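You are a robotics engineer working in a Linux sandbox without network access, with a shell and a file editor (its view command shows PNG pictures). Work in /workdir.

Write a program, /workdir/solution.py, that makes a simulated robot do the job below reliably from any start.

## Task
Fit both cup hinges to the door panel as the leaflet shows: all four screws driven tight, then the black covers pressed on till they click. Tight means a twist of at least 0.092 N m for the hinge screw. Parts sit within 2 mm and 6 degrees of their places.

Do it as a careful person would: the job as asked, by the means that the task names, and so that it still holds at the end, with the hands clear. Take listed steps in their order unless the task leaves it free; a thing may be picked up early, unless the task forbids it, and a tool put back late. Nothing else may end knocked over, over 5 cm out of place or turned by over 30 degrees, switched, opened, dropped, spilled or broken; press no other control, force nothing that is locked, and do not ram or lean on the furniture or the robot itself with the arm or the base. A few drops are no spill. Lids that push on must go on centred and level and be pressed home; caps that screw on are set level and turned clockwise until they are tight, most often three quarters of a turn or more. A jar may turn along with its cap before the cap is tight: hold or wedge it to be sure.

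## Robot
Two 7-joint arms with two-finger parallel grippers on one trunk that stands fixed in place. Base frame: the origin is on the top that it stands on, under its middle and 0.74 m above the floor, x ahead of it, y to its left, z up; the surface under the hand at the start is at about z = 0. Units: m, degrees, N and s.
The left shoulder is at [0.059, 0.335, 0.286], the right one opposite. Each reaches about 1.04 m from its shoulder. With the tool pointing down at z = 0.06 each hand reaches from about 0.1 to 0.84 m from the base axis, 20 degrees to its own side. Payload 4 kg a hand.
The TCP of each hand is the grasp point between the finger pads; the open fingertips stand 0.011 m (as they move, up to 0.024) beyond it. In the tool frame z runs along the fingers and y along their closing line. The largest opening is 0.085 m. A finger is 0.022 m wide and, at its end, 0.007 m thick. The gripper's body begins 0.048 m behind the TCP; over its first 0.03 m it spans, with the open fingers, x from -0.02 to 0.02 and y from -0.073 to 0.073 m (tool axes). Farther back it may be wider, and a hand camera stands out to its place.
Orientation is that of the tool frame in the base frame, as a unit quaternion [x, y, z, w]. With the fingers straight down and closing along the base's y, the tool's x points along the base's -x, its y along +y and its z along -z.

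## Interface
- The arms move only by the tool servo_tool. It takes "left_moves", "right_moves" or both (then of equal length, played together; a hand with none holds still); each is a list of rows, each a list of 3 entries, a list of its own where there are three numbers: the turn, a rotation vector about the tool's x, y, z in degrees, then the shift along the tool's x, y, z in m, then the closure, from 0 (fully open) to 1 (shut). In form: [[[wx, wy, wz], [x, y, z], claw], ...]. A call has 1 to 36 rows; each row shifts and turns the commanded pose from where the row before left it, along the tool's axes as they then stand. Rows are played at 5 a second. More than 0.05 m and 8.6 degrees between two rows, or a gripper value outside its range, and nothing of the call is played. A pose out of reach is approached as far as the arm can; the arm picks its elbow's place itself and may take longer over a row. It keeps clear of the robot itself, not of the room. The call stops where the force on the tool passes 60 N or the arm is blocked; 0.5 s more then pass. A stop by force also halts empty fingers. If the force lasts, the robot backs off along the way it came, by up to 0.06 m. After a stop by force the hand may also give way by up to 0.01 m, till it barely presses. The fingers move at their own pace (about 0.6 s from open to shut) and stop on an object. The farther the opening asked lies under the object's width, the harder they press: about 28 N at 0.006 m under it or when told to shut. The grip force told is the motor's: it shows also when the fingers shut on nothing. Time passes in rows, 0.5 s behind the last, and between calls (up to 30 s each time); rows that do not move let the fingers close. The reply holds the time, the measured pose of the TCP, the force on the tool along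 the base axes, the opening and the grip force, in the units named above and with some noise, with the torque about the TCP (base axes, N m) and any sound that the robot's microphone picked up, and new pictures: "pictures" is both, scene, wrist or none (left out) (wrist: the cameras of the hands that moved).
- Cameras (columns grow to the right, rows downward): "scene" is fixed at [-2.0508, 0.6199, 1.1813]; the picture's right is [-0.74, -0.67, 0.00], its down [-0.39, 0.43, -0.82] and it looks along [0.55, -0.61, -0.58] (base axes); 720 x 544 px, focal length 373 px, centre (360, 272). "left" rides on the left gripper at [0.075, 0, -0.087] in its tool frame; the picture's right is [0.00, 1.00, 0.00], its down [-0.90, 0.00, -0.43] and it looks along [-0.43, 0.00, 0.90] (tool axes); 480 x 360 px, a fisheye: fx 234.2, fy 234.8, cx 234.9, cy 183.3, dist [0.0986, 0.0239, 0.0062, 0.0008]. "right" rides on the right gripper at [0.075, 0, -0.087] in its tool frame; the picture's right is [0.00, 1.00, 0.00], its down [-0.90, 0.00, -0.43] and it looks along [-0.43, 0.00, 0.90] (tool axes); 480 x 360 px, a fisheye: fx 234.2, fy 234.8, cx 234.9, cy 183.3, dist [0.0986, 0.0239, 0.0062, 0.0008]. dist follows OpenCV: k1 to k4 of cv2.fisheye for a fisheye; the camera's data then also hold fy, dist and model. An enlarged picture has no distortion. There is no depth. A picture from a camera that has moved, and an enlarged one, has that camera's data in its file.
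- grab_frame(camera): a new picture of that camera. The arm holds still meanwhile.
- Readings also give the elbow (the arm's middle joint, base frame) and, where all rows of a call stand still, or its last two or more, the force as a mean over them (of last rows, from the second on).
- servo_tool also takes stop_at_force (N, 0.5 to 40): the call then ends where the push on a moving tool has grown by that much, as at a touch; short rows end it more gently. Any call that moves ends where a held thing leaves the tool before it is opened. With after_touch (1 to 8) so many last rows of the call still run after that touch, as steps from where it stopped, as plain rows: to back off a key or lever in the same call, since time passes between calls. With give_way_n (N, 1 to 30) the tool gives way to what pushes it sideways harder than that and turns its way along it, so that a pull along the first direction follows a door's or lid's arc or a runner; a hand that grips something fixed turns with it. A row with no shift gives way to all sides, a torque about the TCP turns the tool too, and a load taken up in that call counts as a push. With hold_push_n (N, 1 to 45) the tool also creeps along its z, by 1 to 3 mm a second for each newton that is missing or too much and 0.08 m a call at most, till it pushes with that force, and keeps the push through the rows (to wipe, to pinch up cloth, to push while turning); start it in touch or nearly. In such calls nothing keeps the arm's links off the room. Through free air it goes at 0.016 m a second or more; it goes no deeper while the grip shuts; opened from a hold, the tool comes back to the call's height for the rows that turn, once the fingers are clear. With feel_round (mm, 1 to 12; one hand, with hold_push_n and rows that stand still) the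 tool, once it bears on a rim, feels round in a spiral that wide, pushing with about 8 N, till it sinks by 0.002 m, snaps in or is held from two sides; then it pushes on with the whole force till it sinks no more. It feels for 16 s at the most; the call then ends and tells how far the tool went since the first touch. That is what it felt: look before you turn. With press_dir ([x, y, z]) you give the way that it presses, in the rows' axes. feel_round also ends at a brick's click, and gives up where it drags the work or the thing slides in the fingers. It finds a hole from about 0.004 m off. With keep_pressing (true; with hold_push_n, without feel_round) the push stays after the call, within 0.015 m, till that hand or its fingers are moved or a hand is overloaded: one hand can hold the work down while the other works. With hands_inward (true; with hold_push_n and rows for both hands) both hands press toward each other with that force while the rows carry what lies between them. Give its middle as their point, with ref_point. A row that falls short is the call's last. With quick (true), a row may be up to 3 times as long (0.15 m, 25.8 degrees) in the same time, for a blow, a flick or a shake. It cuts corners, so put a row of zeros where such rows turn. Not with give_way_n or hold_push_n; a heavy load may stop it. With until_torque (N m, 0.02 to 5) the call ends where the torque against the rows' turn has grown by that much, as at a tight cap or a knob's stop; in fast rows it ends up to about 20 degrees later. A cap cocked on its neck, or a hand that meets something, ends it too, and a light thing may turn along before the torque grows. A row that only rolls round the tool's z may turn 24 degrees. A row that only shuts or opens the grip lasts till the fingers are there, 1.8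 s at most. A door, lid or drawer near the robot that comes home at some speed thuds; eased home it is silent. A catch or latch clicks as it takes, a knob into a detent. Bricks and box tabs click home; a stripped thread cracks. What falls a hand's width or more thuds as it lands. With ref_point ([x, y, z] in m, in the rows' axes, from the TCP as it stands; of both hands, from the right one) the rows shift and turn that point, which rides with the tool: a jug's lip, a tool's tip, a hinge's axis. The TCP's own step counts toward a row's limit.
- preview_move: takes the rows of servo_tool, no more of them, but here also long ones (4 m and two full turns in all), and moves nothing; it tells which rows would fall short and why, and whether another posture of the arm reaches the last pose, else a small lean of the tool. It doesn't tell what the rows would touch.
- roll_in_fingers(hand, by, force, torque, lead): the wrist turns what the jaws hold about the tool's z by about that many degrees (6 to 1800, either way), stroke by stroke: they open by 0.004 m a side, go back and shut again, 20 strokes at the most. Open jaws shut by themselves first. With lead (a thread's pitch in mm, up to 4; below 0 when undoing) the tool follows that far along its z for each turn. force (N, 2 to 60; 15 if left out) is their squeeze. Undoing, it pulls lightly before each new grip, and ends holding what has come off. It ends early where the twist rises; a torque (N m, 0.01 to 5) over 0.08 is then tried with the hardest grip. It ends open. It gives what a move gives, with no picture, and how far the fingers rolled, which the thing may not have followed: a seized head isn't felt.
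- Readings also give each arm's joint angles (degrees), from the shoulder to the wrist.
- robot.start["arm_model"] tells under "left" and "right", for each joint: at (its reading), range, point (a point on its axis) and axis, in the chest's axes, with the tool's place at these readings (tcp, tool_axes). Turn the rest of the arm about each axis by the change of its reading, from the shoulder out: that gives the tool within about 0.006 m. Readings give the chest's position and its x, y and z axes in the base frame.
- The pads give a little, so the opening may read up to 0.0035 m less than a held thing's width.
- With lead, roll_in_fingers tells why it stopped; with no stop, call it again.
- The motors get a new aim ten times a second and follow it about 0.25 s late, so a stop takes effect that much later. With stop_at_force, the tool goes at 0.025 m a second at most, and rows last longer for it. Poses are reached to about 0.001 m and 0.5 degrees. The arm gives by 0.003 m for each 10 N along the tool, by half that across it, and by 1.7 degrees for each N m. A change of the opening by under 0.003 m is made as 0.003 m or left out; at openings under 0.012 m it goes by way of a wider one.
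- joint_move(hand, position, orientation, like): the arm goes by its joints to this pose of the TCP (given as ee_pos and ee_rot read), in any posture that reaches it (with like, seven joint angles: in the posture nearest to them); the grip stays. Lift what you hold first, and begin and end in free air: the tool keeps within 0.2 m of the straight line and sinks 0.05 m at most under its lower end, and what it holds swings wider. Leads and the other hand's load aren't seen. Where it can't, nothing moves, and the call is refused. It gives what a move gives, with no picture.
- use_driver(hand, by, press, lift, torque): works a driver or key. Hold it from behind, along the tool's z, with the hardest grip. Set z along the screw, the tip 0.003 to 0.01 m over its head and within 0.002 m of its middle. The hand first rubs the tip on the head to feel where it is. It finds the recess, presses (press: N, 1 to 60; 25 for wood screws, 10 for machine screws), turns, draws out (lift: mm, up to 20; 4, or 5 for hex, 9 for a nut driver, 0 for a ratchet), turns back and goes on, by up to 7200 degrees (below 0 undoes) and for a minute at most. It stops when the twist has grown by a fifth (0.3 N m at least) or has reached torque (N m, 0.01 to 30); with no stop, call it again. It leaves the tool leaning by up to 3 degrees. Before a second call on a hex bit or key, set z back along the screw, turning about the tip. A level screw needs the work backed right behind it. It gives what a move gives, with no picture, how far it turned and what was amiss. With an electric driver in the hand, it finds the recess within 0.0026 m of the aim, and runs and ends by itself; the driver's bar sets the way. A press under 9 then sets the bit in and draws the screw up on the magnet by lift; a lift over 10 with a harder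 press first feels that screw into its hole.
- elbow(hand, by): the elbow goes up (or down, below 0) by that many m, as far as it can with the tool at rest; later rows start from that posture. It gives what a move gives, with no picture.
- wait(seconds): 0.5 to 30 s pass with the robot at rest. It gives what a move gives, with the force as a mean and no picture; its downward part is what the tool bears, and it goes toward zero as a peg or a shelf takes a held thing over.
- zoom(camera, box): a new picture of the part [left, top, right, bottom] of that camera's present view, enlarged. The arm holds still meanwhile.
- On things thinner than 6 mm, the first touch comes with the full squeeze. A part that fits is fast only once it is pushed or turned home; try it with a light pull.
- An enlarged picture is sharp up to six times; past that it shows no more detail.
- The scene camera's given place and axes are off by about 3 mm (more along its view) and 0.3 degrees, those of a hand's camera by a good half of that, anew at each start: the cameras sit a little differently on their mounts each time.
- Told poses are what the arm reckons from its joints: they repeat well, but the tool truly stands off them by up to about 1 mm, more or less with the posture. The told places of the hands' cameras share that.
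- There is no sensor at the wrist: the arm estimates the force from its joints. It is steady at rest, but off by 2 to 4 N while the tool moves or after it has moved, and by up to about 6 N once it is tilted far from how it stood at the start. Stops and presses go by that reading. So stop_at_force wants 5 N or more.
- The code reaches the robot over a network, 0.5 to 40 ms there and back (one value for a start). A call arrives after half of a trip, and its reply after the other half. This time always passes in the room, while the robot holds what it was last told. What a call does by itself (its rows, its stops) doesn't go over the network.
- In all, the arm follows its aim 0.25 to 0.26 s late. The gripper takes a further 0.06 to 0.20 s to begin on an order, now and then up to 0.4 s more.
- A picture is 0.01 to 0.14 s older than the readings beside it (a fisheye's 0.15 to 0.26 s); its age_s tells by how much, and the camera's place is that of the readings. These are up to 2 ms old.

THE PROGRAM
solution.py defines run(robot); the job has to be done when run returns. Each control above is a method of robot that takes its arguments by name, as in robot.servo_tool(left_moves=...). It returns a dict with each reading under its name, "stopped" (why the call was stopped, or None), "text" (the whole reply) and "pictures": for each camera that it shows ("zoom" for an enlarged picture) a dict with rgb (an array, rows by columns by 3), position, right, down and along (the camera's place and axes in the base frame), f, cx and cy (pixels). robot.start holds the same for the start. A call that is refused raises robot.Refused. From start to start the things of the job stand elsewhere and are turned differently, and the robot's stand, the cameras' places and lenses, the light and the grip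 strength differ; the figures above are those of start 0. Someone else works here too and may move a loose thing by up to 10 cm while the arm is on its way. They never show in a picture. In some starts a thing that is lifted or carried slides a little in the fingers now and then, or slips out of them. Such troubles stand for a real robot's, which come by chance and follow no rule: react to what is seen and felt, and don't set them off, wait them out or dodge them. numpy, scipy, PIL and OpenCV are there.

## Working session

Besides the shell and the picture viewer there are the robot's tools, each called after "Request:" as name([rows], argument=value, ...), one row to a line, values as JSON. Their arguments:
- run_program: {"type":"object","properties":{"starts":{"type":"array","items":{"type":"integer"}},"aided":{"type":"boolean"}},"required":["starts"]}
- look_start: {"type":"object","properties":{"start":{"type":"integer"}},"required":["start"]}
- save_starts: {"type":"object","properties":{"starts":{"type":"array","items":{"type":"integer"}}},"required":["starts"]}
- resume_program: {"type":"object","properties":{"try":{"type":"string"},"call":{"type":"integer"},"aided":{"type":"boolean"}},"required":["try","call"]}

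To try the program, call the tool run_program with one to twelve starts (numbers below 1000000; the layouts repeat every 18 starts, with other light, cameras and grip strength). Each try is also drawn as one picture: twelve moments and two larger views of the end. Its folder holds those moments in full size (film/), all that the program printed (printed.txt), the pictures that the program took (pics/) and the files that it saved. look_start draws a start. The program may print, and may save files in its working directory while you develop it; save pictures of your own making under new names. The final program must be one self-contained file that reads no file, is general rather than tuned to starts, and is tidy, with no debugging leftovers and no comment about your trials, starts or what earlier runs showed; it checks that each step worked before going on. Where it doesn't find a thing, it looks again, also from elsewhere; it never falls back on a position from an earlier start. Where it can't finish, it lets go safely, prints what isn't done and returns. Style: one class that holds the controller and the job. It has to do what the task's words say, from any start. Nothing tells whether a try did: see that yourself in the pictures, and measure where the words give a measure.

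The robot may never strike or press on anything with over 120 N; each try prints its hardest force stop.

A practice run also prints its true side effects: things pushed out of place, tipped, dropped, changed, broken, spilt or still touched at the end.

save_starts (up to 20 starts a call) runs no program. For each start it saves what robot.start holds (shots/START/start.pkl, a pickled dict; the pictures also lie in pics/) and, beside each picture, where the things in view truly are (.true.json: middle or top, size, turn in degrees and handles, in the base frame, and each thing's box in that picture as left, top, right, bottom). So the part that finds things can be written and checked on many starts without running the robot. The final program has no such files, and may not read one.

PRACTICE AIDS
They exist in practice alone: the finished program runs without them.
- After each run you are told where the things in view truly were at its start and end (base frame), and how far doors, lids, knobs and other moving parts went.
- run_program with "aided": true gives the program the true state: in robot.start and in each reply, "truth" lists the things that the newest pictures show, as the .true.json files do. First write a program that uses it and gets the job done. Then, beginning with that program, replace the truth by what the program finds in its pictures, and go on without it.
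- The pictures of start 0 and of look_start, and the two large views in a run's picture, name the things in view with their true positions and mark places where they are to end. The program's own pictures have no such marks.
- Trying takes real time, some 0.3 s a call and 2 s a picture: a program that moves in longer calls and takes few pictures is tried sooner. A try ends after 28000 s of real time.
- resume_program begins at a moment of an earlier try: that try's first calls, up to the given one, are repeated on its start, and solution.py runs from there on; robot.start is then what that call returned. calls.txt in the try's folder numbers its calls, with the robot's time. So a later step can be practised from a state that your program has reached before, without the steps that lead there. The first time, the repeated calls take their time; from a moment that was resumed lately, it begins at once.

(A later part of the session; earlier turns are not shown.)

```bash
cd /workdir && wc -l src/*.py && cat src/f_job.py | sed -n 1,420p
```

```text
   166 src/a_geometry.py
    36 src/b_camera.py
   184 src/c_shapes.py
   303 src/d_match.py
   217 src/e_room.py
  1005 src/f_job.py
  1911 total


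# ---------------------------------------------------------------- the robot at its job

class HingeFitter:
    """One hand works at a time while the other is parked. A step whose check fails is a setback;
    it is then begun again from a new look, with other choices."""

    def __init__(self, robot):
        self.robot, self.state, self.sounds = robot, robot.start, ''
        self.arms = {hand: arm_model(robot.start, hand) for hand in HANDS}
        for arm, other in zip(self.arms.values(), reversed(self.arms.values())):
            arm.fence = boxes_of([Item(model=UPPER_ARM, frame=placed(other.shoulder * [1, 1, 0]))])
        self.lens = {hand: as_view(robot.start['pictures'][hand], np.eye(4)) for hand in HANDS}
        self.mount = {hand: inverse(self.tool(hand)) @ told_camera(robot.start['pictures'][hand]) for hand in HANDS}
        self.claw = {hand: 0.0 for hand in HANDS}
        self.hand, self.awake, self.parked, self.load = HANDS[0], False, False, None
        self.things, self.missed_at, self.mirages, self.dead_ends = [], [], [], []
        self.stand = self.add(STAND, np.eye(4))
        self.wall = self.add(WALL, placed((0.565, 0, 0)))
        self.unseen = self.add(UNSEEN, placed((0, 1.2, 0)))
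        self.panel = self.driver = self.block = None
        self.cups = [Item(name=f'the {side} hinge', seat=placed((x * MM, y * MM, CUP_FLOOR)), hinge=None, cover=None,
                          presses=0) for side, (x, y) in zip(('right', 'left'), CUPS)]
        self.holes = [Item(name=f'the {side} screw of {cup.name}', cup=cup, y=y, screw=None,
                           tried=False, driven=False, tight=False)
                      for cup in self.cups for side, y in zip(('right', 'left'), HOLES_Y)]
        self.setbacks, self.dice = 0, np.random.default_rng(0)

    # ------------------------------------------------------------ readings and what is known

    def call(self, name, **arguments):
        try:
            reply = getattr(self.robot, name)(**arguments)
        except self.robot.Refused as refusal:
            raise Trouble(f'{name} was refused: {refusal}')
        if 'left_ee_pos' in reply:
            self.state = reply
        self.sounds += str(reply.get('heard') or '')
        return reply

    def reading(self, name, hand=None):
        return np.array(self.state[f'{hand or self.hand}_{name}'])

    def late(self):
        return self.state['time'] > TIME_LIMIT

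    def tool(self, hand=None):
        frame = placed(self.reading('ee_pos', hand))
        frame[:3, :3] = Rotation.from_quat(self.reading('ee_rot', hand)).as_matrix()
        return frame

    def joints(self, hand=None):
        return np.radians(self.reading('joint angles', hand))

    def add(self, model, frame, score=1.0, certain=True):
        """Notes a thing. Its seat is its frame on the panel once it is fitted there."""
        self.things.append(Item(model=model, frame=frame, score=score, certain=certain, seat=None,
                                examined=False, moves=0, misses=0))
        return self.things[-1]

    def miss(self, thing, point):
        """Forgets a thing, which is to be looked for round a point."""
        self.things.remove(thing)
        self.missed_at.append(point[:2])

    def loose(self, model):
        return [thing for thing in self.things if thing.model.name == model.name and thing.seat is None]

    @staticmethod
    def promise(part):
        return part.score * 0.4 ** part.misses

    def fitted(self):
        return [thing for thing in self.things if thing.seat is not None]

    def fix(self, thing, seat):
        thing.frame, thing.seat = self.panel.frame @ seat, seat

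    def move_panel(self, frame):
        self.panel.frame = frame
        for thing in self.fitted():
            self.fix(thing, thing.seat)

    def move_block(self, frame):
        self.block.frame, self.driver.frame = frame, frame @ DRIVER.rest

    @staticmethod
    def flange(cup, y=0.0):
        """The frame on the panel's face under a point of a hinge's flange."""
        return cup.seat @ placed((FLANGE_X * MM, y * MM, PANEL_TOP - CUP_FLOOR))

    def mouth(self, hole):
        return (self.panel.frame @ self.flange(hole.cup, hole.y))[:3, 3]

    def obstacles(self, *spared):
        """The boxes of all that stands about, but for faint sightings."""
        spared += (self.load.thing,) if self.load else ()
        return boxes_of(thing for thing in self.things if thing not in spared and thing.certain)

    def screens(self, *spared):
        """The boxes of what is tall enough to hide a part from a camera."""
        tall = (HINGE, PANEL, SCREW_BLOCK, DRIVER, BLOCK, RACK, LEAFLET, STAND)
        return boxes_of(thing for thing in self.things if thing.model in tall and thing not in spared)

    def spheres(self, hand):
        """The room that a hand takes as it is now."""
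        spheres = hand_spheres(min(self.reading('opening', hand), 0.085))
        if self.load and hand == self.hand:
            return np.vstack([spheres, load_spheres(self.load.thing.model, self.load.hold)])
        return spheres

    def pads(self):
        return [(fingers(round(self.reading('opening') / MM)), self.tool())]

    def in_hand(self):
        return [(self.load.thing.model, self.tool() @ self.load.hold)] if self.load else []

    # ------------------------------------------------------------ moving

    def rows(self, frames):
        steps = [inverse(first) @ second for first, second in zip([self.tool(), *frames], frames)]
        return [[Rotation.from_matrix(step[:3, :3]).as_rotvec(degrees=True).tolist(), step[:3, 3].tolist(),
                 self.claw[self.hand]] for step in steps]

    def play(self, frames, **options):
        """Takes the tool through frames and lets it come to rest. Tells whether a wanted touch
        ended the move."""
        rows, stopped = self.rows([*frames, frames[-1], frames[-1]]), None
        while rows and not stopped:
            stopped = self.call('servo_tool', **{f'{self.hand}_moves': rows[:36]}, **options)['stopped']
            rows = rows[36:]
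        if stopped:
            self.call('wait', seconds=0.6)
        if self.load and self.reading('opening') < self.load.grasp.width - 4 * MM:
            thing, self.load = self.load.thing, None
            self.miss(thing, self.tool()[:3, 3])
            raise Trouble(f'the {thing.model.name} slipped out of the fingers')
        if stopped and not self.load and 'left the tool' in stopped:
            return self.slide(frames[-1], 6 * MM, **options)  # it was only something that the fingertips pressed on
        if stopped and not options:
            raise Trouble(f'a move was stopped: {stopped}')
        return bool(stopped)

    def slide(self, frame, step=0.02, **options):
        return self.play(between(self.tool(), frame, step), **options)

    def rise(self, height, step=0.015):
        self.slide(shifted(self.tool(), UP * height), step)

    def feel(self, height, force=8, step=4 * MM):
        """Goes straight up or down until it touches or has come that far. Tells whether it touched."""
        return self.slide(shifted(self.tool(), UP * height), step, stop_at_force=force)

    def settle(self, frame, point, tolerance):
        """Goes to a frame and corrects until a point of the tool is where that frame puts it."""
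        self.slide(frame, 0.012)
        for _ in range(10):
            error = apply(frame, point) - apply(self.tool(), point)
            if np.linalg.norm(error * [1, 1, 0.3]) < tolerance:
                break
            self.slide(shifted(self.tool(), 0.6 * error))

    def grip(self, opening):
        claw = float(np.clip(1 - opening / 0.085, 0, 1))
        if claw != self.claw[self.hand]:
            self.claw[self.hand] = claw
            self.play([self.tool()])

    def would_fall_short(self, frames):
        rows = self.rows([*frames[5:-1:len(frames) // 36 + 1], frames[-1]])
        return f'{self.hand} hand would fall short' in self.call('preview_move', **{f'{self.hand}_moves': rows})

    def travel(self, goal):
        """Takes the hand to a frame by a way that is clear."""
        way = route(self.arms[self.hand], self.joints(), self.tool(), goal, self.spheres(self.hand), self.obstacles())
        if way and not self.would_fall_short(way.frames):
            self.parked = False
            for leg in (way.frames[5:6], way.frames[6:-5], [goal]):
                corners = [self.tool(), *leg]
                if not alike(corners[0], corners[-1], 3 * MM, 2):
                    self.play([frame for a, b in zip(corners, corners[1:]) for frame in between(a, b, 0.035, 8)])
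        if not alike(self.tool(), goal, 8 * MM, 4):
            self.dead_ends.append(goal)
            raise Trouble('the arm has no clear way to its goal')

    def raise_elbow(self):
        """Undoes the sideways drift of the elbow that long moves leave behind."""
        shoulder_bend, swivel = np.degrees(self.joints()[1:3])
        if 30 < abs(swivel) and (shoulder_bend > 0 or abs(swivel) < 60):
            self.call('elbow', hand=self.hand, by=0.2)

    def park(self):
        """Takes the hand up and aside, and leaves the arm in its plain posture."""
        if self.parked:
            return
        shoulder, bearing = self.arms[self.hand].shoulder * [1, 1, 0], 55 * SIDE[self.hand]
        frame = tool_frames([*shoulder + 0.36 * direction(bearing) + 0.35 * UP, bearing + 180, 0])
        try:
            self.travel(frame)
            self.raise_elbow()
        except Trouble:
            self.feel(0.36 - self.tool()[2, 3], 15, 0.03)
            outward = (self.tool()[:3, 3] - shoulder) * [1, 1, 0]
            self.slide(shifted(self.tool(), 0.3 * unit(outward) - outward), 0.03)
        for higher in (0, 0.01, 0.02, 0.03):
            if not alike(self.tool(), frame, 0.04, 5) or np.abs(self.joints()[[2, 4]]).max() > 0.6:
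                with suppress(Trouble):
                    self.call('joint_move', hand=self.hand, position=(frame[:3, 3] + UP * higher).tolist(),
                              orientation=Rotation.from_matrix(frame[:3, :3]).as_quat().tolist(),
                              like=[-bearing, 10, 0, 90, 0, 80, 0])
                    break
        self.parked = alike(self.tool(), frame, 0.04, 5)
        if not self.parked:
            raise Trouble('the arm could not be parked')

    def use(self, hand):
        if hand != self.hand:
            self.park()
            self.hand = hand

    def choose(self, options):
        """The cheapest option whose hand can go through all its stops. An option has a hand, a cost
        and stops (frame, spheres, boxes). After setbacks the costs are shaken, to try other ways."""
        best, ways, found = None, {}, 0
        for option in options:
            shake = self.dice.random() * min(self.setbacks, 4) * 0.3
            option.total = option.cost + (option.hand != self.hand) * 0.4 + shake
        for option in sorted(options, key=lambda option: option.total):
            if found >= 4 or len(ways) > 80 or best and option.total > best.total - 0.3:
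                break
            joints, frame, key = self.joints(option.hand), self.tool(option.hand), option.hand.encode()
            for goal, spheres, boxes in option.stops:
                key += goal.tobytes()
                if key not in ways:
                    ways[key] = route(self.arms[option.hand], joints, frame, goal, spheres, boxes)
                if ways[key] is None:
                    break
                option.total += ways[key].cost + 3 * sum(alike(goal, end, 0.015, 8) for end in self.dead_ends)
                joints, frame = ways[key].joints, goal
            else:
                found += 1
                best = option if best is None or option.total < best.total else best
        return best

    def plan(self, options):
        """Chooses among options; if none can be reached, again from a better posture."""
        if not self.load:
            self.raise_elbow()
        option = self.choose(options)
        if options and not option:
            self.raise_elbow() if self.load else self.park()
            option = self.choose(options)
        return option

    # ------------------------------------------------------------ seeing

    def camera(self):
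        return self.tool() @ self.mount[self.hand]

    def overview(self):
        """The upper part of the hand camera's picture, where the fingers are not in the way."""
        picture = self.call('grab_frame', camera=self.hand)['pictures'][self.hand]
        return as_view({**picture, 'rgb': picture['rgb'][:205]}, self.camera(), self.in_hand())

    def closeup(self, point, size, in_front=None):
        """An enlarged picture that reaches by size to all sides of a point."""
        local, lens = apply(inverse(self.camera()), point), self.lens[self.hand]
        pixels = lens_pixels(lens, (local[:2] + circle(2 * size, corners=4)) / local[2])
        corners = np.clip([pixels.min(0), pixels.max(0)], 0, lens.rgb.shape[1::-1])
        picture = self.call('zoom', camera=self.hand, box=[int(value) for value in corners.flat])['pictures']['zoom']
        return as_view(picture, self.camera(), self.pads() + self.in_hand() if in_front is None else in_front)

    def calibrate(self):
        """Finds how far the camera sits off its told place, from where it shows the open pads."""
        for _ in range(4):
            tool, model = self.tool(), fingers(round(self.reading('opening') / MM, 1))
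            views = [self.closeup(apply(tool, (0.011, side * 0.0455, -0.007)), 0.02, ()) for side in (-1, 1)]
            shifts = (grid((8, 8, 8), 1) * [1, 0.7, 1.4] * MM) @ tool[:3, :3].T
            frame, score = best_guess(model, shifted(tool, shifts), views, 'xyz', (5, 2, 1), axes=tool)
            if score > 0.2:
                self.mount[self.hand] = inverse(frame) @ self.camera()
                return
            self.slide(turned(tool, 20 * SIDE[self.hand]))  # for another light and background

    def look_at(self, point, distances, slant, yaws, leans=(0, 12, -12, 25, -25, 40)):
        """Brings a camera to one of the distances from a point, which it then sees at a slant
        from the fingers' direction. Of the leans of its sight line, small ones are preferred."""
        ray, options, boxes = np.array([-np.sin(np.radians(slant)), 0, np.cos(np.radians(slant))]), [], self.obstacles()
        sights, screens = list(product(distances, yaws, leans)), self.screens()
        for hand in (self.hand,) if self.load else HANDS:
            eye, spheres = self.mount[hand][:3, 3], self.spheres(hand)
            frames = np.array([tool_frames([*point, yaw, slant + lean]) @ placed(-eye - distance * ray)
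                               for distance, yaw, lean in sights])
            costs = strain(self.arms[hand], frames[:, None], spheres + [0, 0, 0, 0.015], boxes)
            options += [Item(hand=hand, stops=[(frame, spheres, boxes)],
                             cost=cost + (lean / 20) ** 2 + 3 * (distance / distances[0] - 1)
                             + 3 * screened(point + UP * 5 * MM, apply(frame, eye), screens, 2 * MM))
                        for frame, cost, (distance, _, lean) in zip(frames, costs, sights) if cost < np.inf]
        option = self.plan(options)
        if option is None:
            raise Trouble('no camera can be brought over the place')
        self.use(option.hand)
        self.travel(option.stops[0][0])

    def look_over(self, point):
        self.look_at(np.array([*point[:2], 0]), (0.41, 0.46, 0.58), 8, range(0, 360, 90))
        if not self.load:
            self.grip(0.085)
        return self.overview()

    def find(self, model, spots, level, step, sure):
        """Looks down on one spot after another until a large thing shows. Gives its frame and the views."""
        views = []
        for spot in spots:
            views.append(self.look_over(spot))
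            centre = np.array([*spot[:2], 0])
            guesses = scan(model, [placed(centre, yaw) for yaw in range(-60, 61, 4)], views[-1],
                           placed(centre + UP * level), 0.25, step, 4)
            frame, score = best_fit(refine(model, guess, views[-1:], blurs=(2, 1)) for guess in guesses)
            if score > sure:
                return frame, views
        raise Trouble(f'the {model.name} was not found')

    def find_panel(self, spots):
        frame, views = self.find(PANEL, spots, PANEL_TOP, 3 * MM, 0.38 if self.panel or self.setbacks else 0.48)
        self.panel = self.panel or self.add(PANEL, frame)
        self.move_panel(frame)
        return views

    def find_furnishings(self, views):
        """Finds what stands round the panel, and frees the room that was unseen until then."""
        centre = self.panel.frame[:3, 3]
        leaflets = [placed(centre + (0.17, 0, 0), yaw, 36.2) for yaw in (-4, 0, 4)]
        fits = {LEAFLET: sweep(LEAFLET, leaflets, views, (0.1, 0.15, 0)),
                RACK: sweep(RACK, [placed(centre + (0.03, -0.43, 0))], views, (0.12, 0.12, 0)),
                SCREW_BLOCK: sweep(SCREW_BLOCK, [placed(centre - (0.19, 0, 0))], views, (0.07, 0.12, 0)),
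                DRIVER: orange_handle(placed(centre + (0.05, 0.22, 0)) @ DRIVER.rest, views, 0.15)}
        if min(score for _, score in fits.values()) < 0.11:
            raise Trouble('not all that stands round the panel was found')
        things = {model: self.add(model, frame) for model, (frame, _) in fits.items()}
        self.driver = things[DRIVER]
        self.block = self.add(BLOCK, footing(DRIVER, self.driver.frame))
        both = joined([(BLOCK, np.eye(4)), (DRIVER, DRIVER.rest)], UP * 0.1, 1)
        guesses = shifted(self.block.frame, grid((0.02, 0.02, 0), 2 * MM))
        self.move_block(best_guess(both, guesses, views, 'xy', (2, 1), share=0)[0])
        self.add(HAND_TOOLS, self.block.frame)
        self.wall.frame = placed((things[LEAFLET].frame[0, 3] + 0.19, 0, 0))
        self.unseen.frame = placed((0, things[RACK].frame[1, 3] - 0.1, 0))

    def tiles(self, point):
        """Enlarged pictures that cover the table round a point, with their middles."""
        centres = [np.array([*point[:2] + shift, 0]) for shift in (*rectangle(0.16, 0.16), np.zeros(2))]
        return [(self.closeup(centre, 0.105), centre) for centre in centres]

    def supports(self, model, point, eye, doubt=0.0):
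        """Where a part may rest, on a cover, the panel or the table, that is seen at a point."""
        def foot(height):
            return eye + (point - eye) * (eye[2] - height - model.level) / (eye[2] - point[2]) - UP * model.level

        feet = []
        for thing in self.loose(COVER) * (model is SCREW) + [self.panel]:
            corner = thing.model.boxes[0][1]
            spot = foot(thing.frame[2, 3] + corner[2])
            outside = (np.abs(apply(inverse(thing.frame), spot)) - corner)[:2].max()
            feet += [spot] * bool(outside <= doubt)
            if outside <= -doubt:
                return feet
        return feet + [foot(0)]

    def on_rim(self, point, margin):
        """Whether a point is at an edge of the panel or at one of its cups."""
        local = apply(inverse(self.panel.frame), point)[:2]
        return (abs((np.abs(local) - PANEL.boxes[0][1][:2]).max()) < margin
                or min(np.linalg.norm(local - cup.seat[:2, 3]) for cup in self.cups) < 0.026 + margin)

    def in_bore(self, point):
        """Whether a point is over one of the panel's cups or holes."""
        bores = [((self.panel.frame @ cup.seat)[:3, 3], 0.02) for cup in self.cups]
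        bores += [(self.mouth(hole), 4.5 * MM) for hole in self.holes]
        return any(np.linalg.norm((point - centre)[:2]) < radius for centre, radius in bores)

    def twins(self, model, frame):
        """The known loose parts of a kind that are where the frame puts one."""
        return [thing for thing in self.loose(model) if same_place(model, frame, thing.model, thing.frame)]

    def is_fitted(self, model, frame):
        """Whether a sighting is of a part that is fitted already."""
        return any(thing.model.name == model.name and same_place(model, frame, thing.model, thing.frame)
                   for thing in self.fitted())

    def note(self, model, frame, score, doubtful, eye, screens, margin):
        """Keeps a sighting of a loose part, unless something known stands there."""
        point = footing(model, frame)[:3, 3] + UP * model.level
        if (screened(point, eye, boxes_of(screens), margin) or self.is_fitted(model, frame)
                or not -0.07 < point[0] < self.wall.frame[0, 3]):
            return
        refuted = sum(kind is model and same_place(model, frame, kind, place) for kind, place in self.mirages)
        score *= 0.6 ** (doubtful + refuted)
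        certain, twins = score > 0.14 and not (doubtful and model is SCREW), self.twins(model, frame)
        if not twins:
            self.add(model, frame, score, certain)
        elif score > twins[0].score:
            vars(twins[0]).update(model=model, frame=frame, score=score, certain=certain)

    def find_parts(self, tiles, hinges):
        """Notes the hinges, of the given models, and the covers and screws that the tiles show."""
        screens = [thing for thing in self.things if thing is not self.panel
                   and not any(thing in self.loose(model) for model in (HINGE, COVER, SCREW))]
        for models in (hinges, [COVER]):
            wanted = 2 - sum(thing.model is models[0] for thing in self.fitted())
            for model, (view, centre) in product(models * (wanted > 0), tiles):
                eye = view.frame[:3, 3]
                for guess in sightings(model, centre, 0, view, 0.1, MM, 5):
                    point = footing(model, guess)[:3, 3]
                    guess = shifted(guess, self.supports(model, point + UP * model.level, eye)[0] - point)
                    frame, score = all_round(model, *refine(model, guess, [view], blurs=(2, 1), share=1), view)
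                    if score > 0.14:
                        self.note(model, frame, score if score > 0.24 else score / 2,
                                  self.on_rim(footing(model, frame)[:3, 3], 0.01), eye, screens, -2 * MM)
```

```bash
cd /workdir && sed -n 420,760p src/f_job.py
```

```text
                                  self.on_rim(footing(model, frame)[:3, 3], 0.01), eye, screens, -2 * MM)
            for thing in sorted(self.loose(models[0]), key=self.promise, reverse=True)[wanted:]:
                self.things.remove(thing)
            screens += self.loose(HINGE)
        for view, centre in tiles:
            eye = view.frame[:3, 3]
            for point, strength in specks(view, centre + UP * SCREW.level, 0.12):
                foot = self.supports(SCREW, point, eye)[0]
                doubtful = self.on_rim(foot, 0.01) or screened(point, eye, boxes_of(self.loose(COVER)), 4 * MM)
                if not self.in_bore(foot):
                    self.note(SCREW, placed(foot) @ SCREW.rest, strength, doubtful, eye, screens, 2 * MM)

    def survey_spots(self):
        y, shake = self.panel.frame[1, 3], self.dice.uniform(-0.02, 0.02, 2) * min(self.setbacks, 2)
        return [shake + spot for spot in ((0.42, y + 0.11), (0.12, y + 0.11), (0.12, y - 0.21), (0.42, y - 0.21))]

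    def survey(self):
        views, tiles = self.find_panel([(0.36, y) for y in (0.15, 0.5, -0.2, 0.7, -0.5)]), []
        x, y = self.panel.frame[:2, 3]
        views.append(self.look_over((min(x + 0.05, 0.42), y + 0.24)))
        for spot in self.survey_spots():
            views.append(self.look_over(spot))
            tiles += self.tiles(spot)
        views.append(self.look_over((min(x + 0.03, 0.42), y - 0.4)))
        self.move_panel(refine(PANEL, self.panel.frame, views, blurs=(2, 1), share=0)[0])
        self.find_furnishings(views)
        self.find_parts(tiles, [HINGE])

    def search(self, spots):
        """Looks for loose parts round the spots, from well over whatever may stand there."""
        if self.tool()[2, 3] < 0.15:
            self.feel(0.05)
        tiles = []
        for spot in spots:
            self.look_over(spot)
            tiles += self.tiles(spot)
        self.find_parts(tiles, HINGES)

    def match_screw(self, middle, view):
        """The frame and agreement of a loose screw. It lies on something, leans in a free hole,
        or has come to stand on one of its ends."""
        feet = self.supports(SCREW, middle, view.frame[:3, 3], 0.01)
        fits = [match(SCREW, placed(foot) @ SCREW.rest, view, 0.017) for foot in feet]
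        upright = [match(model, placed(foot) @ model.rest, view, 0.017) for foot in feet for model in UPRIGHT_SCREWS]
        fits += [(frame, 0.85 * score) for frame, score in upright if score > 0.24 and not self.in_bore(frame[:3, 3])]
        fits += [leaning_screw(model, self.mouth(hole), view) for hole in self.holes for model in LEANING_SCREWS
                 if hole.cup.hinge and not hole.screw and np.linalg.norm(self.mouth(hole) - middle) < 0.02]
        return best_fit((frame, score * (glitter(view, frame) > 0.04)) for frame, score in fits)

    def locate(self, thing):
        """Takes a close look at a loose part. Tells whether it shows. If not, it is forgotten,
        unless the last close look showed it: then it may just be hidden from here."""
        model, middle = thing.model, apply(thing.frame, thing.model.middle)
        view, frame = self.closeup(middle, model.size), thing.frame
        if model in COVERS:
            foot = self.supports(model, middle, view.frame[:3, 3])[0]
            model, frame = likeliest_side(model, COVERS, frame, foot, view)
        frame, score = self.match_screw(middle, view) if model is SCREW else match_askew(model, frame, view)
        if score > model.sure and not self.is_fitted(model, frame):
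            for twin in set(self.twins(model, frame)) - {thing}:
                self.things.remove(twin)
            vars(thing).update(model=model, frame=frame, score=1.0, certain=True, examined=True)
            return True
        if thing.examined:
            thing.misses, thing.examined = thing.misses + 1, False
            self.dead_ends.append(self.tool())
            return False
        self.mirages.append((thing.model, thing.frame))
        if thing.certain:
            self.miss(thing, middle)
        else:
            self.things.remove(thing)
        return False

    def locate_driver(self):
        """Takes a close look at the driver's top from over it. Tells whether it is there."""
        view = self.closeup(apply(self.driver.frame, UP * 0.19), DRIVER.size)
        frame, score = match(DRIVER, self.driver.frame, view, 0.02)
        there = score > DRIVER.sure and orange_handle(frame, [view], 0)[1] > 0.15
        if not there:
            frame, _ = orange_handle(self.driver.frame, [self.look_over(self.driver.frame[:3, 3])], 0.13)
        self.move_block(footing(DRIVER, frame))
        return there

    def locate_panel(self, seat):
        """Corrects the panel's place from a close look at one of its seats."""
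        point, parts = seat[:3, 3], [(PANEL, np.eye(4))] + [(thing.model, thing.seat) for thing in self.fitted()]
        wide, near = [self.closeup(apply(self.panel.frame, point), size) for size in (0.09, 0.035)]
        around, shifts = joined(parts, point, 0.12), grid((0.012, 0.012, 0), 1.5 * MM) - UP * self.panel.frame[2, 3]
        frame, _ = best_guess(around, shifted(self.panel.frame, shifts), [wide], 'xyZ', share=0)
        raised, _ = refine(around, frame, [wide], 'xyzZ', blurs=(2, 1, 1), share=0)
        frame = shifted(frame, (raised - frame)[:3, 3] * 0.4 * (abs(raised[2, 3]) < 3 * MM))  # depth shows poorly
        frame, score = refine(joined(parts, point, 0.036), frame, [near], 'xyZ', share=0.4)
        if score < 0.25:
            self.find_panel([self.panel.frame[:2, 3] + shift for shift in ((0, 0), (0, 0.1), (0, -0.1))])
            raise Trouble('the panel is not where it was seen')
        self.move_panel(frame)

    def locate_load(self):
        """Finds how the held thing sits in the fingers. Tells whether it is still held well."""
        load, model, tool = self.load, self.load.thing.model, self.tool()
        views = [self.closeup(apply(tool @ load.hold, point), size, self.pads()) for point, size in model.details]
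        axes, spot = placed(yaw=tool_pose(tool)[3]), load.grasp.spot

        def swung(hold, angle):
            return tool @ placed(spot, pitch=angle) @ shifted(hold, -spot)

        sinkings = np.outer(np.linspace(-0.4, 1, 71) * model.play, UP)
        slides = (grid((model.swing * 0.22 * MM, 0, 0), 1.5 * MM)[:, None] - sinkings).reshape(-1, 3)
        guesses = np.vstack([shifted(swung(load.taken, angle), apply(axes, slides))
                             for angle in range(-model.swing, model.swing + 1, 7)])
        options = dict(views=views, freedom=model.freedom, blurs=(5, 3, 1.5), axes=axes, share=0)
        frame, score = best_fit([best_guess(model, guesses, **options), refine(model, tool @ load.hold, **options)])
        frame, score = best_fit([(frame, score)] + [refine(model, swung(inverse(tool) @ frame, angle), **options)
                                                    for angle in (-4, -2, 2, 4) if 'Y' in model.freedom])
        if score < model.sure:
            return False
        load.hold = inverse(tool) @ frame
        now, at_first = inverse(load.hold) @ placed(spot), inverse(load.taken) @ placed(spot)
        return alike(now, at_first, 0.6 * model.play + MM, max(model.swing, 8))

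    def locate_screw(self, hole):
        """Tells whether a screw shows in a hole, and notes how deep it is in."""
        seat = self.flange(hole.cup, hole.y)
        mouth, depths = self.panel.frame @ seat, np.arange(-1.5, 11 if hole.driven else 1.5, 0.5) * MM
        view = self.closeup(apply(mouth, UP * 8 * MM), 0.018)
        frame, score = best_guess(SCREW, shifted(mouth @ STANDING, -np.outer(depths, UP)), [view], 'xy',
                                  others=[(thing.model, thing.frame) for thing in (self.panel, hole.cup.hinge)])
        _, bare = best_guess(BARE_HOLE, shifted(mouth, grid((1.5 * MM, 1.5 * MM, 0), 0.5 * MM)), [view], 'xy')
        found = inverse(mouth) @ frame
        if score > max(0.12, 0.65 * bare) and np.linalg.norm(found[:2, 3]) < 2.5 * MM:
            hole.screw = hole.screw or self.add(SCREW, frame)
            self.fix(hole.screw, seat @ found)
        elif hole.screw:
            self.miss(hole.screw, frame[:3, 3])
            hole.screw = None
        return hole.screw is not None

    # ------------------------------------------------------------ taking and setting down

    def arrivals(self, hand, grasp_, hold, goals, boxes):
        """The options to bring a part, so held, to goals. A goal has the part's frame, a cost,
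        and the shifts from there along which the tool comes in."""
        ways = np.array([[shifted(goal.frame @ inverse(hold), shift) for shift in goal.way] for goal in goals])
        spheres = np.vstack([hand_spheres(grasp_.width), hand_spheres(min(grasp_.width + 7 * MM, 0.085))])
        costs = strain(self.arms[hand], ways, spheres, boxes)
        return [(goal, way[0], cost + goal.cost) for goal, way, cost in zip(goals, ways, costs) if cost < np.inf]

    def transfers(self, thing, frame, goals, final):
        """The options to take a thing from a frame and bring it to one of the goals."""
        model, boxes, options = thing.model, self.obstacles(thing), []
        all_boxes, screens = boxes + boxes_of([Item(model=model, frame=frame)]), self.screens(thing, self.stand)
        marks = apply(frame, [model.middle] + [np.zeros(3)] * (model is SCREW)) + UP * 2 * MM
        on_flange = model is COVER and any(difference(frame, self.panel.frame @ self.flange(cup))[0] < 0.01
                                           for cup in self.cups)
        for grasp_, hand in product(model.grasps, HANDS):
            if final and not grasp_.final:
                continue
            tool, spread, shut = frame @ inverse(grasp_.hold), hand_spheres(grasp_.opening), hand_spheres(grasp_.width)
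            between_pads = [] if thing.misses >= 3 or on_flange else [shut * [1, 0, 1, 1]]
            swept = np.vstack([spread, shut, *between_pads])
            way = np.array([shifted(tool, UP * model.hover * part) for part in (1, 0.5, 0)])
            cost = grasp_.cost + strain(self.arms[hand], way[None], swept, boxes)[0]
            if cost < np.inf:
                blind = any(screened(point, (way[0] @ self.mount[hand])[:3, 3], screens, 3 * MM) for point in marks)
                laden = np.vstack([shut, load_spheres(model, grasp_.hold)])
                for goal, entry, more in self.arrivals(hand, grasp_, grasp_.hold, goals(grasp_.hold), boxes):
                    options.append(Item(hand=hand, thing=thing, grasp=grasp_, goal=goal, blind=blind,
                                        cost=cost + 4 * blind + more,
                                        stops=[(way[0], spread, all_boxes), (entry, laden, boxes)]))
        return options

    def rests(self, model, cost=0):
        """Goals that set a part down on a free place of the panel."""
        frames, boxes = [], self.obstacles(self.panel, self.stand)
        for x, y in product((-0.055, -0.01), (-0.09, 0, 0.09)):
            point = apply(self.panel.frame, (x, y, PANEL_TOP))
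            if gaps(np.array([[*point, 0.04]]), boxes, 0)[0] > 0:
                frames += [placed(point, yaw) @ model.rest for yaw in range(0, 360, 30)]
        return [Item(model=model, frame=frame, cost=cost, way=[UP * model.hover, UP * 2 * MM]) for frame in frames]

    def pick(self, model):
        """The loose part to take next; looks for one if none is known. A screw, a faint sighting
        and a part that couldn't be taken are looked at closely first."""
        for looks in range(12):
            if self.missed_at:
                self.search([self.missed_at.pop()])
            if max(map(self.promise, self.loose(model)), default=0) < (0.14 if looks % 4 == 3 else 0.03):
                self.search(self.survey_spots())
            if not self.loose(model) or self.late():
                break
            thing = max(self.loose(model), key=self.promise)
            if thing.examined or thing.certain and not (model is SCREW or thing.misses):
                return thing
            thing.score *= 0.8
            self.look_at(apply(thing.frame, model.middle), (0.16, 0.19, 0.24), 17, range(0, 360, 30))
            if self.locate(thing):
                return thing
        raise Trouble(f'no loose {model.name} was found')

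    def relay(self, thing, goals=None):
        """The option to move a thing onto the panel, so that it lies well for the goals, if any.
        A fallen cover is given a quarter turn on the way, if that can be done."""
        def effort(option):
            first, second = [tool_pose(frame)[3] for frame, _, _ in option.stops]
            return option.cost + (wrap(second - first) / 120) ** 2

        righted = getattr(thing.model, 'righted', [])
        rests = self.rests(thing.model, 8 * bool(righted)) + [rest for side in righted for rest in self.rests(side)]
        for rest in rests if goals and not righted else ():
            rest.cost = min(map(effort, self.transfers(thing, rest.frame, goals, True)), default=np.inf)
        rests = [rest for rest in rests if rest.cost < np.inf]
        return self.plan(self.transfers(thing, thing.frame, lambda hold: rests, False)) if rests else None

    def make_room(self, thing):
        """The option to move a loose part that hems a thing in."""
        near = [other for model in (HINGE, COVER) for other in self.loose(model)
                if other is not thing and difference(other.frame, thing.frame)[0] < 0.1]
        return near and self.relay(min(near, key=lambda other: difference(other.frame, thing.frame)[0]))

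    def shove(self, screw):
        """Makes a screw lie better: one that stands on end is pushed over with a pad, any other is
        pinched as it lies and dragged into the open. Tells whether a way for that was found."""
        upright, middle, boxes = on_end(screw.frame), apply(screw.frame, SCREW.middle), self.obstacles(screw)
        height = bottom(SCREW, screw.frame) + pad_end(0.009) + (11 if upright else 1.2) * MM
        spheres, options = np.vstack([hand_spheres(0.028), hand_spheres(0.009) * [1, 0, 1, 1]]), []
        for hand, yaw, aside, side in product(HANDS, range(0, 360, 10), (0, 3, -3, 6, -6, 8.5, -8.5), (-1, 1)):
            frame = tool_frames([*middle[:2], height, yaw, 0]) @ placed((aside * MM, 0, 0))
            stroke = side * 0.025 * frame[:3, int(upright)]
            way = shifted(frame, [UP * 0.03, 0 * UP, stroke / 2, stroke])
            free = gaps(np.array([[*middle + stroke, 0]]), boxes, 0)[0]
            cost = (strain(self.arms[hand], way[None], spheres, boxes)[0] + (aside / 6) ** 2
                    + 4 * max(1 - free / 0.03, 0) + 2 * self.on_rim(middle + stroke, 0.015))
            options += [Item(hand=hand, cost=cost, way=way, stops=[(way[0], spheres, boxes)])] * bool(cost < np.inf)
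        option = self.plan(options)
        if option:
            screw.moves, screw.misses, screw.examined = screw.moves + 1, screw.misses + 1, False
            self.use(option.hand)
            self.grip(0.028)
            self.travel(option.way[0])
            self.dead_ends.append(option.way[0])
            self.settle(shifted(option.way[1], UP * 0.022), np.zeros(3), 0.5 * MM)
            if not self.feel(-0.022, step=3 * MM):
                self.grip(0.028 if upright else 0)
                self.slide(option.way[3], 3 * MM, stop_at_force=10)
                screw.frame = shifted(screw.frame, (self.tool() - option.way[1])[:3, 3] * [1, 1, 0])
                self.grip(0.028)
            self.rise(0.03)
        return option is not None

    def fetch(self, model, goals):
        """Takes up a part so that it can be brought to one of the goals. Where it lies badly for
        that, it is first set down on the panel in a better way."""
        for _ in range(7):
            if self.load:
                return
            thing = self.driver if model is DRIVER else self.pick(model)
            option = direct = self.plan(self.transfers(thing, thing.frame, goals, True))
            if model is not DRIVER and not (direct and direct.total < 5 + 2 * thing.moves):
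                option = self.relay(thing, goals) or direct
            if model is not DRIVER and (not option or thing.misses % 3 == 2):
                option = self.make_room(thing) or option
            awkward = not option or option.total > 9 + 2 * thing.moves or thing.misses % 4 == 3
            if model is SCREW and (awkward or on_end(thing.frame)) and self.shove(thing):
                continue
            if not option:
                thing.misses, thing.examined = thing.misses + 1, False
                break
            if self.take(option) and option is not direct:
                option.thing.moves += 1
                self.set_down([option.goal])
        if not self.load:
            raise Trouble(f'no way to take the {model.name} was found')

    def take(self, option):
        """Takes up a thing, unless a close look shows that it lies otherwise than was thought."""
        thing, grasp_, model, planned = option.thing, option.grasp, option.thing.model, option.thing.frame
        self.use(option.hand)
        roomy = gaps(carried(self.tool(), hand_spheres(grasp_.opening)), self.obstacles(), 0.01).min() > 0.01
        self.grip(grasp_.opening if roomy else min(grasp_.opening, self.reading('opening')))
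        self.travel(option.stops[0][0])
        self.grip(grasp_.opening)
        there = self.locate_driver() if model is DRIVER else option.blind and thing.examined or self.locate(thing)
        if not there or not alike(planned, thing.frame, 0.01, 12):
            return False
        target = thing.frame @ inverse(grasp_.hold)
        self.settle(shifted(target, UP * model.hover * (0.4 if model is SCREW else 0.9)), grasp_.spot, MM)
        self.feel(target[2, 3] + 2 * MM - self.tool()[2, 3], step=3 * MM)
        if self.tool()[2, 3] < target[2, 3] + 4 * MM:
            lower = min(thing.misses, 2) * 0.7 * MM
            self.settle(shifted(target, -UP * lower), grasp_.spot, (0.35 if model is SCREW else 0.8) * MM)
            hold = shifted(grasp_.hold, (apply(inverse(self.tool()) @ target, grasp_.spot) - grasp_.spot) * [1, 0, 1])
            self.grip(0)
            if abs(self.reading('opening') - grasp_.width) < 2.5 * MM:
                self.load, thing.misses = Item(thing=thing, grasp=grasp_, taken=hold, hold=hold, misses=0), 0
                self.rise(model.hover, 0.008)
                return True
            self.grip(grasp_.opening)
        thing.misses, thing.examined = thing.misses + 1, not option.blind
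        self.dead_ends.append(option.stops[0][0])
        self.rise(target[2, 3] + model.hover - self.tool()[2, 3])
        raise Trouble(f'the fingers did not get hold of the {model.name}')

    def bring(self, goals):
        """Carries the load to where the way in to the best of the goals begins. Gives that goal."""
        load, boxes, spheres = self.load, self.obstacles(), self.spheres(self.hand)
        option = self.plan([Item(hand=self.hand, goal=goal, cost=cost, stops=[(entry, spheres, boxes)])
                            for goal, entry, cost in self.arrivals(self.hand, load.grasp, load.hold, goals, boxes)])
        if option is None:
            self.dead_ends.append(self.tool())
            load.misses += 2
            raise Trouble(f'no way to bring the {load.thing.model.name} was found')
        self.travel(option.stops[0][0])
        return option.goal

    def present(self, model, goals):
        """Fetches a part, brings it to one of the goals and makes sure how it is held. Gives the goal."""
        if self.load and not (self.load.thing.model.name == model.name and self.load.grasp.final):
            self.put_aside()
        self.fetch(model, goals)
        goal, planned = self.bring(goals(self.load.hold)), self.load.hold
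        if not self.locate_load():
            self.put_aside()
            raise Trouble(f'the {model.name} did not sit well in the fingers')
        return goal if difference(planned, self.load.hold)[1] < 6 else self.bring(goals(self.load.hold))

    def height_over(self, frame, point=np.zeros(3)):
        return (apply(self.tool() @ self.load.hold, point) - apply(frame, point))[2]

    def hover(self, frame, height, point=np.zeros(3), tolerance=0.5 * MM):
        """Brings the load over a frame and down to a height, with its given point precisely in place.
        After setbacks it aims a little aside. Tells whether it got there without a touch."""
        aside = self.dice.uniform(-1, 1, 3) * [1, 1, 0] * min(self.setbacks, 4) * 0.25 * MM
        target = shifted(frame @ inverse(self.load.hold), aside + UP * height)
        self.slide(shifted(target, UP * max(self.height_over(frame, point) - height, 0)), 0.012)
        if self.feel(height - self.height_over(frame, point)):
            return False
        self.settle(target, apply(self.load.hold, point), tolerance)
        return True

    def insert(self, frame, height, slack, tolerance, point=np.zeros(3), force=6):
```

```bash
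cd /workdir && sed -n 760,1010p src/f_job.py
```

```text
    def insert(self, frame, height, slack, tolerance, point=np.zeros(3), force=6):
        """Lowers the load from a height into its frame. If it stops short by more than the slack,
        it is lifted clear again."""
        if self.hover(frame, height, point, tolerance):
            self.feel(-height - 4 * MM, force, min(height / 6, 2 * MM))
        if self.height_over(frame, point) > slack:
            self.load.misses += 1
            self.rise(height + 0.01, 4 * MM)
            raise Trouble(f'the {self.load.thing.model.name} did not go in')

    def snapped(self):
        """Whether something was heard to snap on, and not to pop off again."""
        return self.sounds.rfind('snap') > self.sounds.rfind('pop')

    def press(self, force):
        """Pushes down until something snaps on or the push has a force, and then takes the push off."""
        for _ in range(16):
            if not self.snapped() and self.reading('force')[2] < force:
                self.rise(-1.5 * MM)
        self.rise(max(self.reading('force')[2] - 3, 0) * 0.33 * MM)

    def release(self, spare, height):
        """Opens the fingers by so much and lifts them off. Gives the thing."""
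        load, self.load = self.load, None
        load.thing.frame = self.tool() @ load.hold
        self.grip(load.grasp.width + spare)
        self.rise(height, 6 * MM)
        return load.thing

    def set_down(self, goals):
        goal, model = self.bring(goals), self.load.thing.model
        if self.hover(goal.frame, 4 * MM, tolerance=MM):
            self.feel(-(4.5 if model is SCREW else 8) * MM, 6, MM)
        vars(self.release(0.012, model.hover)).update(model=goal.model, frame=goal.frame, examined=False)

    def put_aside(self):
        """Sets the load down on the panel or where it came from; the driver goes into its block."""
        thing = self.load.thing
        if thing is self.driver:
            self.return_driver()
        else:
            origin = Item(model=thing.model, frame=thing.frame, cost=2, way=[UP * thing.model.hover, UP * 2 * MM])
            self.set_down(self.rests(thing.model) + [origin])

    # ------------------------------------------------------------ the steps of the job

    def fit_hinge(self, cup):
        def goals(hold):
            frame = self.panel.frame @ cup.seat
            aside = (frame @ inverse(hold))[:3, 1] * (0.06 if abs(hold[1, 1]) > 0.7 else 0.045)
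            return [Item(frame=frame, cost=0, way=[side * aside + UP * 0.06, UP * 0.06, UP * 0.03, UP * 0])
                    for side in (-1, 1)]

        self.present(HINGE, goals)
        self.locate_panel(cup.seat @ placed(UP * (PANEL_TOP - CUP_FLOOR)))
        seat = self.panel.frame @ cup.seat
        self.insert(seat, PANEL_TOP - CUP_FLOOR + 3 * MM, 4 * MM, 0.55 * MM, force=8)
        hinge = self.release(0.02, HINGE.hover)
        view = self.closeup(apply(seat, UP * HINGE.level), HINGE.size)
        frame, score = best_fit(refine(HINGE, turned(seat, yaw) @ LEAN, [view], blurs=(5, 3, 1.5),
                                       others=[(PANEL, self.panel.frame)]) for yaw in (-6, 0, 6))
        hinge.model, hinge.frame = HINGE, frame
        if score < HINGE.sure or not alike(frame, seat @ LEAN, 3 * MM, 1.5 + 0.2 * self.setbacks):
            raise Trouble('the hinge does not sit true in its cup')
        cup.hinge, cup.seat = hinge, turned(cup.seat, wrap(heading(frame[:3, 0]) - heading(seat[:3, 0])))
        self.fix(hinge, cup.seat @ LEAN)

    def stand_screw(self, hole):
        seat = self.flange(hole.cup, hole.y)

        def goals(hold):
            frames = [(turned(self.panel.frame @ seat @ STANDING, yaw), yaw) for yaw in range(-150, 181, 30)]
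            return [Item(frame=frame, cost=(yaw / 120) ** 2, yaw=yaw,
                         way=[side * frame[:3, 1] * 0.03 + UP * 0.025, UP * 0.025, UP * 0])
                    for frame, yaw in frames for side in (-1, 1)]

        if hole.tried and not self.load:
            self.look_at(self.mouth(hole) + UP * 8 * MM, (0.18, 0.22), 12, range(0, 360, 30), (-30, 30))
            self.locate_panel(seat)
            if self.locate_screw(hole):
                return
            hole.tried = self.locate(self.add(SCREW, placed(self.mouth(hole)) @ SCREW.rest, certain=False))
        goal = self.present(SCREW, goals)
        entry, hole.tried = self.tool(), True
        self.locate_panel(seat)
        aim = placed(SCREW_AIMS[self.load.misses % len(SCREW_AIMS)])
        frame = turned(self.panel.frame @ seat @ STANDING, goal.yaw) @ aim
        self.insert(frame, 4.7 * MM, 1.7 * MM, 0.25 * MM, SCREW_TIP, 5)
        hole.screw = self.release(7 * MM, 0.025)
        self.slide(entry, 0.012)
        self.fix(hole.screw, seat @ STANDING)
        self.locate_panel(seat)
        if not self.locate_screw(hole):
            raise Trouble('the screw did not stay in its hole')

    def drive_screw(self, hole):
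        seat = self.flange(hole.cup, hole.y)

        def goals(hold):
            frames = [turned(self.panel.frame @ hole.screw.seat, yaw) for yaw in range(0, 360, 30)]
            return [Item(frame=frame, cost=0.5 * (1 + (frame @ inverse(hold))[0, 0]),
                         way=[UP * 0.035 - (frame @ inverse(hold))[:3, 0] * 0.018, UP * 0.012, -UP * 0.012])
                    for frame in frames]

        yaw = heading(self.present(DRIVER, goals).frame[:3, 0])
        self.dead_ends.append(self.tool())  # another try is to come from another side
        self.locate_panel(seat)
        if not self.locate_screw(hole):
            raise Trouble('the screw is no longer in its hole')
        head = apply(hole.screw.frame, UP * 2.1 * MM)
        if not self.hover(placed(head, yaw), 7 * MM):
            self.rise(0.01)
            raise Trouble('the driver touched something on its way down')
        self.sounds, hole.driven = '', True
        self.call('use_driver', hand=self.hand, by=7200, press=12, lift=5, torque=0.13)
        deepest, clicked = self.tool(), 'click' in self.sounds
        self.withdraw()
        self.locate_load()
        if not clicked or (deepest @ self.load.hold)[2, 3] > (self.panel.frame @ seat @ DRIVEN)[2, 3] + 2 * MM:
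            raise Trouble('the screw was not driven home')
        hole.tight = True
        self.fix(hole.screw, seat @ DRIVEN)
        self.fix(hole.cup.hinge, hole.cup.seat)

    def withdraw(self):
        """Eases the bit out of the screw, so that it doesn't lift the panel."""
        for _ in range(5):
            self.rise(2 * MM, MM)
        self.rise(0.03, 0.005)

    def return_driver(self):
        home = self.block.frame @ DRIVER.rest
        aside = -(home @ inverse(self.load.hold))[:3, 0] * 0.025
        self.bring([Item(frame=home, cost=0, way=[aside + UP * 0.1, UP * 0.08, UP * 0])])
        self.locate_load()
        view = self.closeup(apply(self.block.frame, UP * BLOCK.level), BLOCK.size)
        frame, score = match(BLOCK, self.block.frame, view, 0.02)
        if score < BLOCK.sure:
            spots = [self.block.frame[:2, 3] + shift for shift in ((0, 0), (-0.08, 0), (0, -0.08))]
            self.block.frame = self.find(BLOCK, spots, BLOCK.level, 2 * MM, 0.3)[0]
            raise Trouble('the tool block is not where it was seen')
        self.block.frame = frame
        self.insert(frame @ DRIVER.rest, 0.07, 6 * MM, 0.6 * MM, force=10)
        self.release(0.03, 0.06)
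        self.move_block(frame)

    def fit_cover(self, cup):
        seat = self.flange(cup)

        def goals(hold):
            frame = self.panel.frame @ seat
            back = -frame[:3, 0] * 0.012
            return [Item(frame=turned(frame, yaw), yaw=yaw, cost=0.5 * (1 + (turned(frame, yaw) @ inverse(hold))[0, 0]),
                         way=[back + UP * 0.075, back + UP * 0.02, UP * 0.011, UP * 0]) for yaw in (0, 180)]

        for sighting in self.loose(SCREW):
            self.things.remove(sighting)
        goal = self.present(COVER, goals)
        self.locate_panel(seat)
        frame = turned(self.panel.frame @ seat @ placed(COVER_AIMS[cup.presses % len(COVER_AIMS)]), goal.yaw)
        self.slide(shifted(frame @ inverse(self.load.hold), goal.way[1]), 0.012)
        self.insert(frame, 4 * MM, 3.5 * MM, 0.3 * MM)
        self.hover(frame, self.height_over(frame), tolerance=0.3 * MM)
        cup.presses, self.sounds = cup.presses + 1, ''
        self.press(25)
        cover = self.release(0.019, 0.025)
        cover.frame = shifted(frame, UP * 1.5 * MM)
        if not self.snapped():
            self.press_from_above()
        self.feel(0.06, 15, 6 * MM)
        if not self.snapped():
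            raise Trouble('the cover did not click')
        cup.cover = cover
        self.fix(cover, seat)

    def press_from_above(self):
        """Presses on a cover with the fingertips; between the pads it slides under a hard push."""
        self.grip(0.046)
        self.feel(-0.02, 6, 2 * MM)
        self.press(32)

    def wake(self):
        """Lifts both hands clear, parks them, and calibrates their cameras."""
        for self.hand in HANDS:
            x, _, z = self.tool()[:3, 3]
            self.rise(max(0.33 - z, 0), 0.03)
            self.slide(shifted(self.tool(), (min(0.45 - x, 0), 0, 0)), 0.03)
        for self.hand in HANDS[::-1]:
            self.parked = False
            self.park()
            self.calibrate()
        self.awake = True

    def steps_left(self):
        """What remains to do, in its order, as (description, method, arguments)."""
        steps = [] if self.awake else [('get the arms ready', self.wake, ())]
        steps += [] if self.driver else [('find the panel and the parts', self.survey, ())]
        steps += [(f'fit {cup.name}', self.fit_hinge, (cup,)) for cup in self.cups if not cup.hinge]
        standing = [(f'set {hole.name}', self.stand_screw, (hole,)) for hole in self.holes if not hole.screw]
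        driving = [(f'tighten {hole.name}', self.drive_screw, (hole,)) for hole in self.holes if not hole.tight]
        if self.load and self.load.thing is self.driver and (standing or not driving):
            steps.append(('put the driver back', self.return_driver, ()))
        return steps + standing + driving + [(f'press the cover on {cup.name}', self.fit_cover, (cup,))
                                             for cup in self.cups if not cup.cover]

    def let_go(self):
        """Sets the load down right where it is, by touch, and lifts the hand clear."""
        self.feel(-self.tool()[2, 3])
        self.miss(self.release(0.015, 0.08), self.tool()[:3, 3])

    def start_afresh(self, for_good=False):
        """Frees the hand and takes the arm back to its plain posture. The driver, which can't stand
        by itself, is only let go of outside its block at the very end."""
        if self.load:
            self.attempt('put the load aside', self.put_aside)
        if self.load and (for_good or self.load.thing is not self.driver):
            self.let_go()
        if not self.load:
            self.park()

    def attempt(self, description, step, arguments=()):
        """Tells whether a step worked. A picture that can't be worked out fails it, too."""
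        try:
            step(*arguments)
        except (Trouble, ValueError, cv2.error) as trouble:
            print(f'Trying to {description}: {trouble}.')
            return False
        return True

    def run(self):
        for _ in range(120):
            if not self.steps_left() or self.setbacks > 15 or self.late():
                break
            if self.attempt(*self.steps_left()[0]):
                self.setbacks, self.dead_ends = 0, []
            else:
                self.setbacks += 1
                if self.setbacks % 4 == 0 or self.load and self.load.misses >= 3:
                    self.attempt('start afresh', self.start_afresh)
        self.attempt('clear the hands', self.start_afresh, (True,))
        for description, _, _ in self.steps_left():
            print(f'Not done: {description}.')


def run(robot):
    HingeFitter(robot).run()
```

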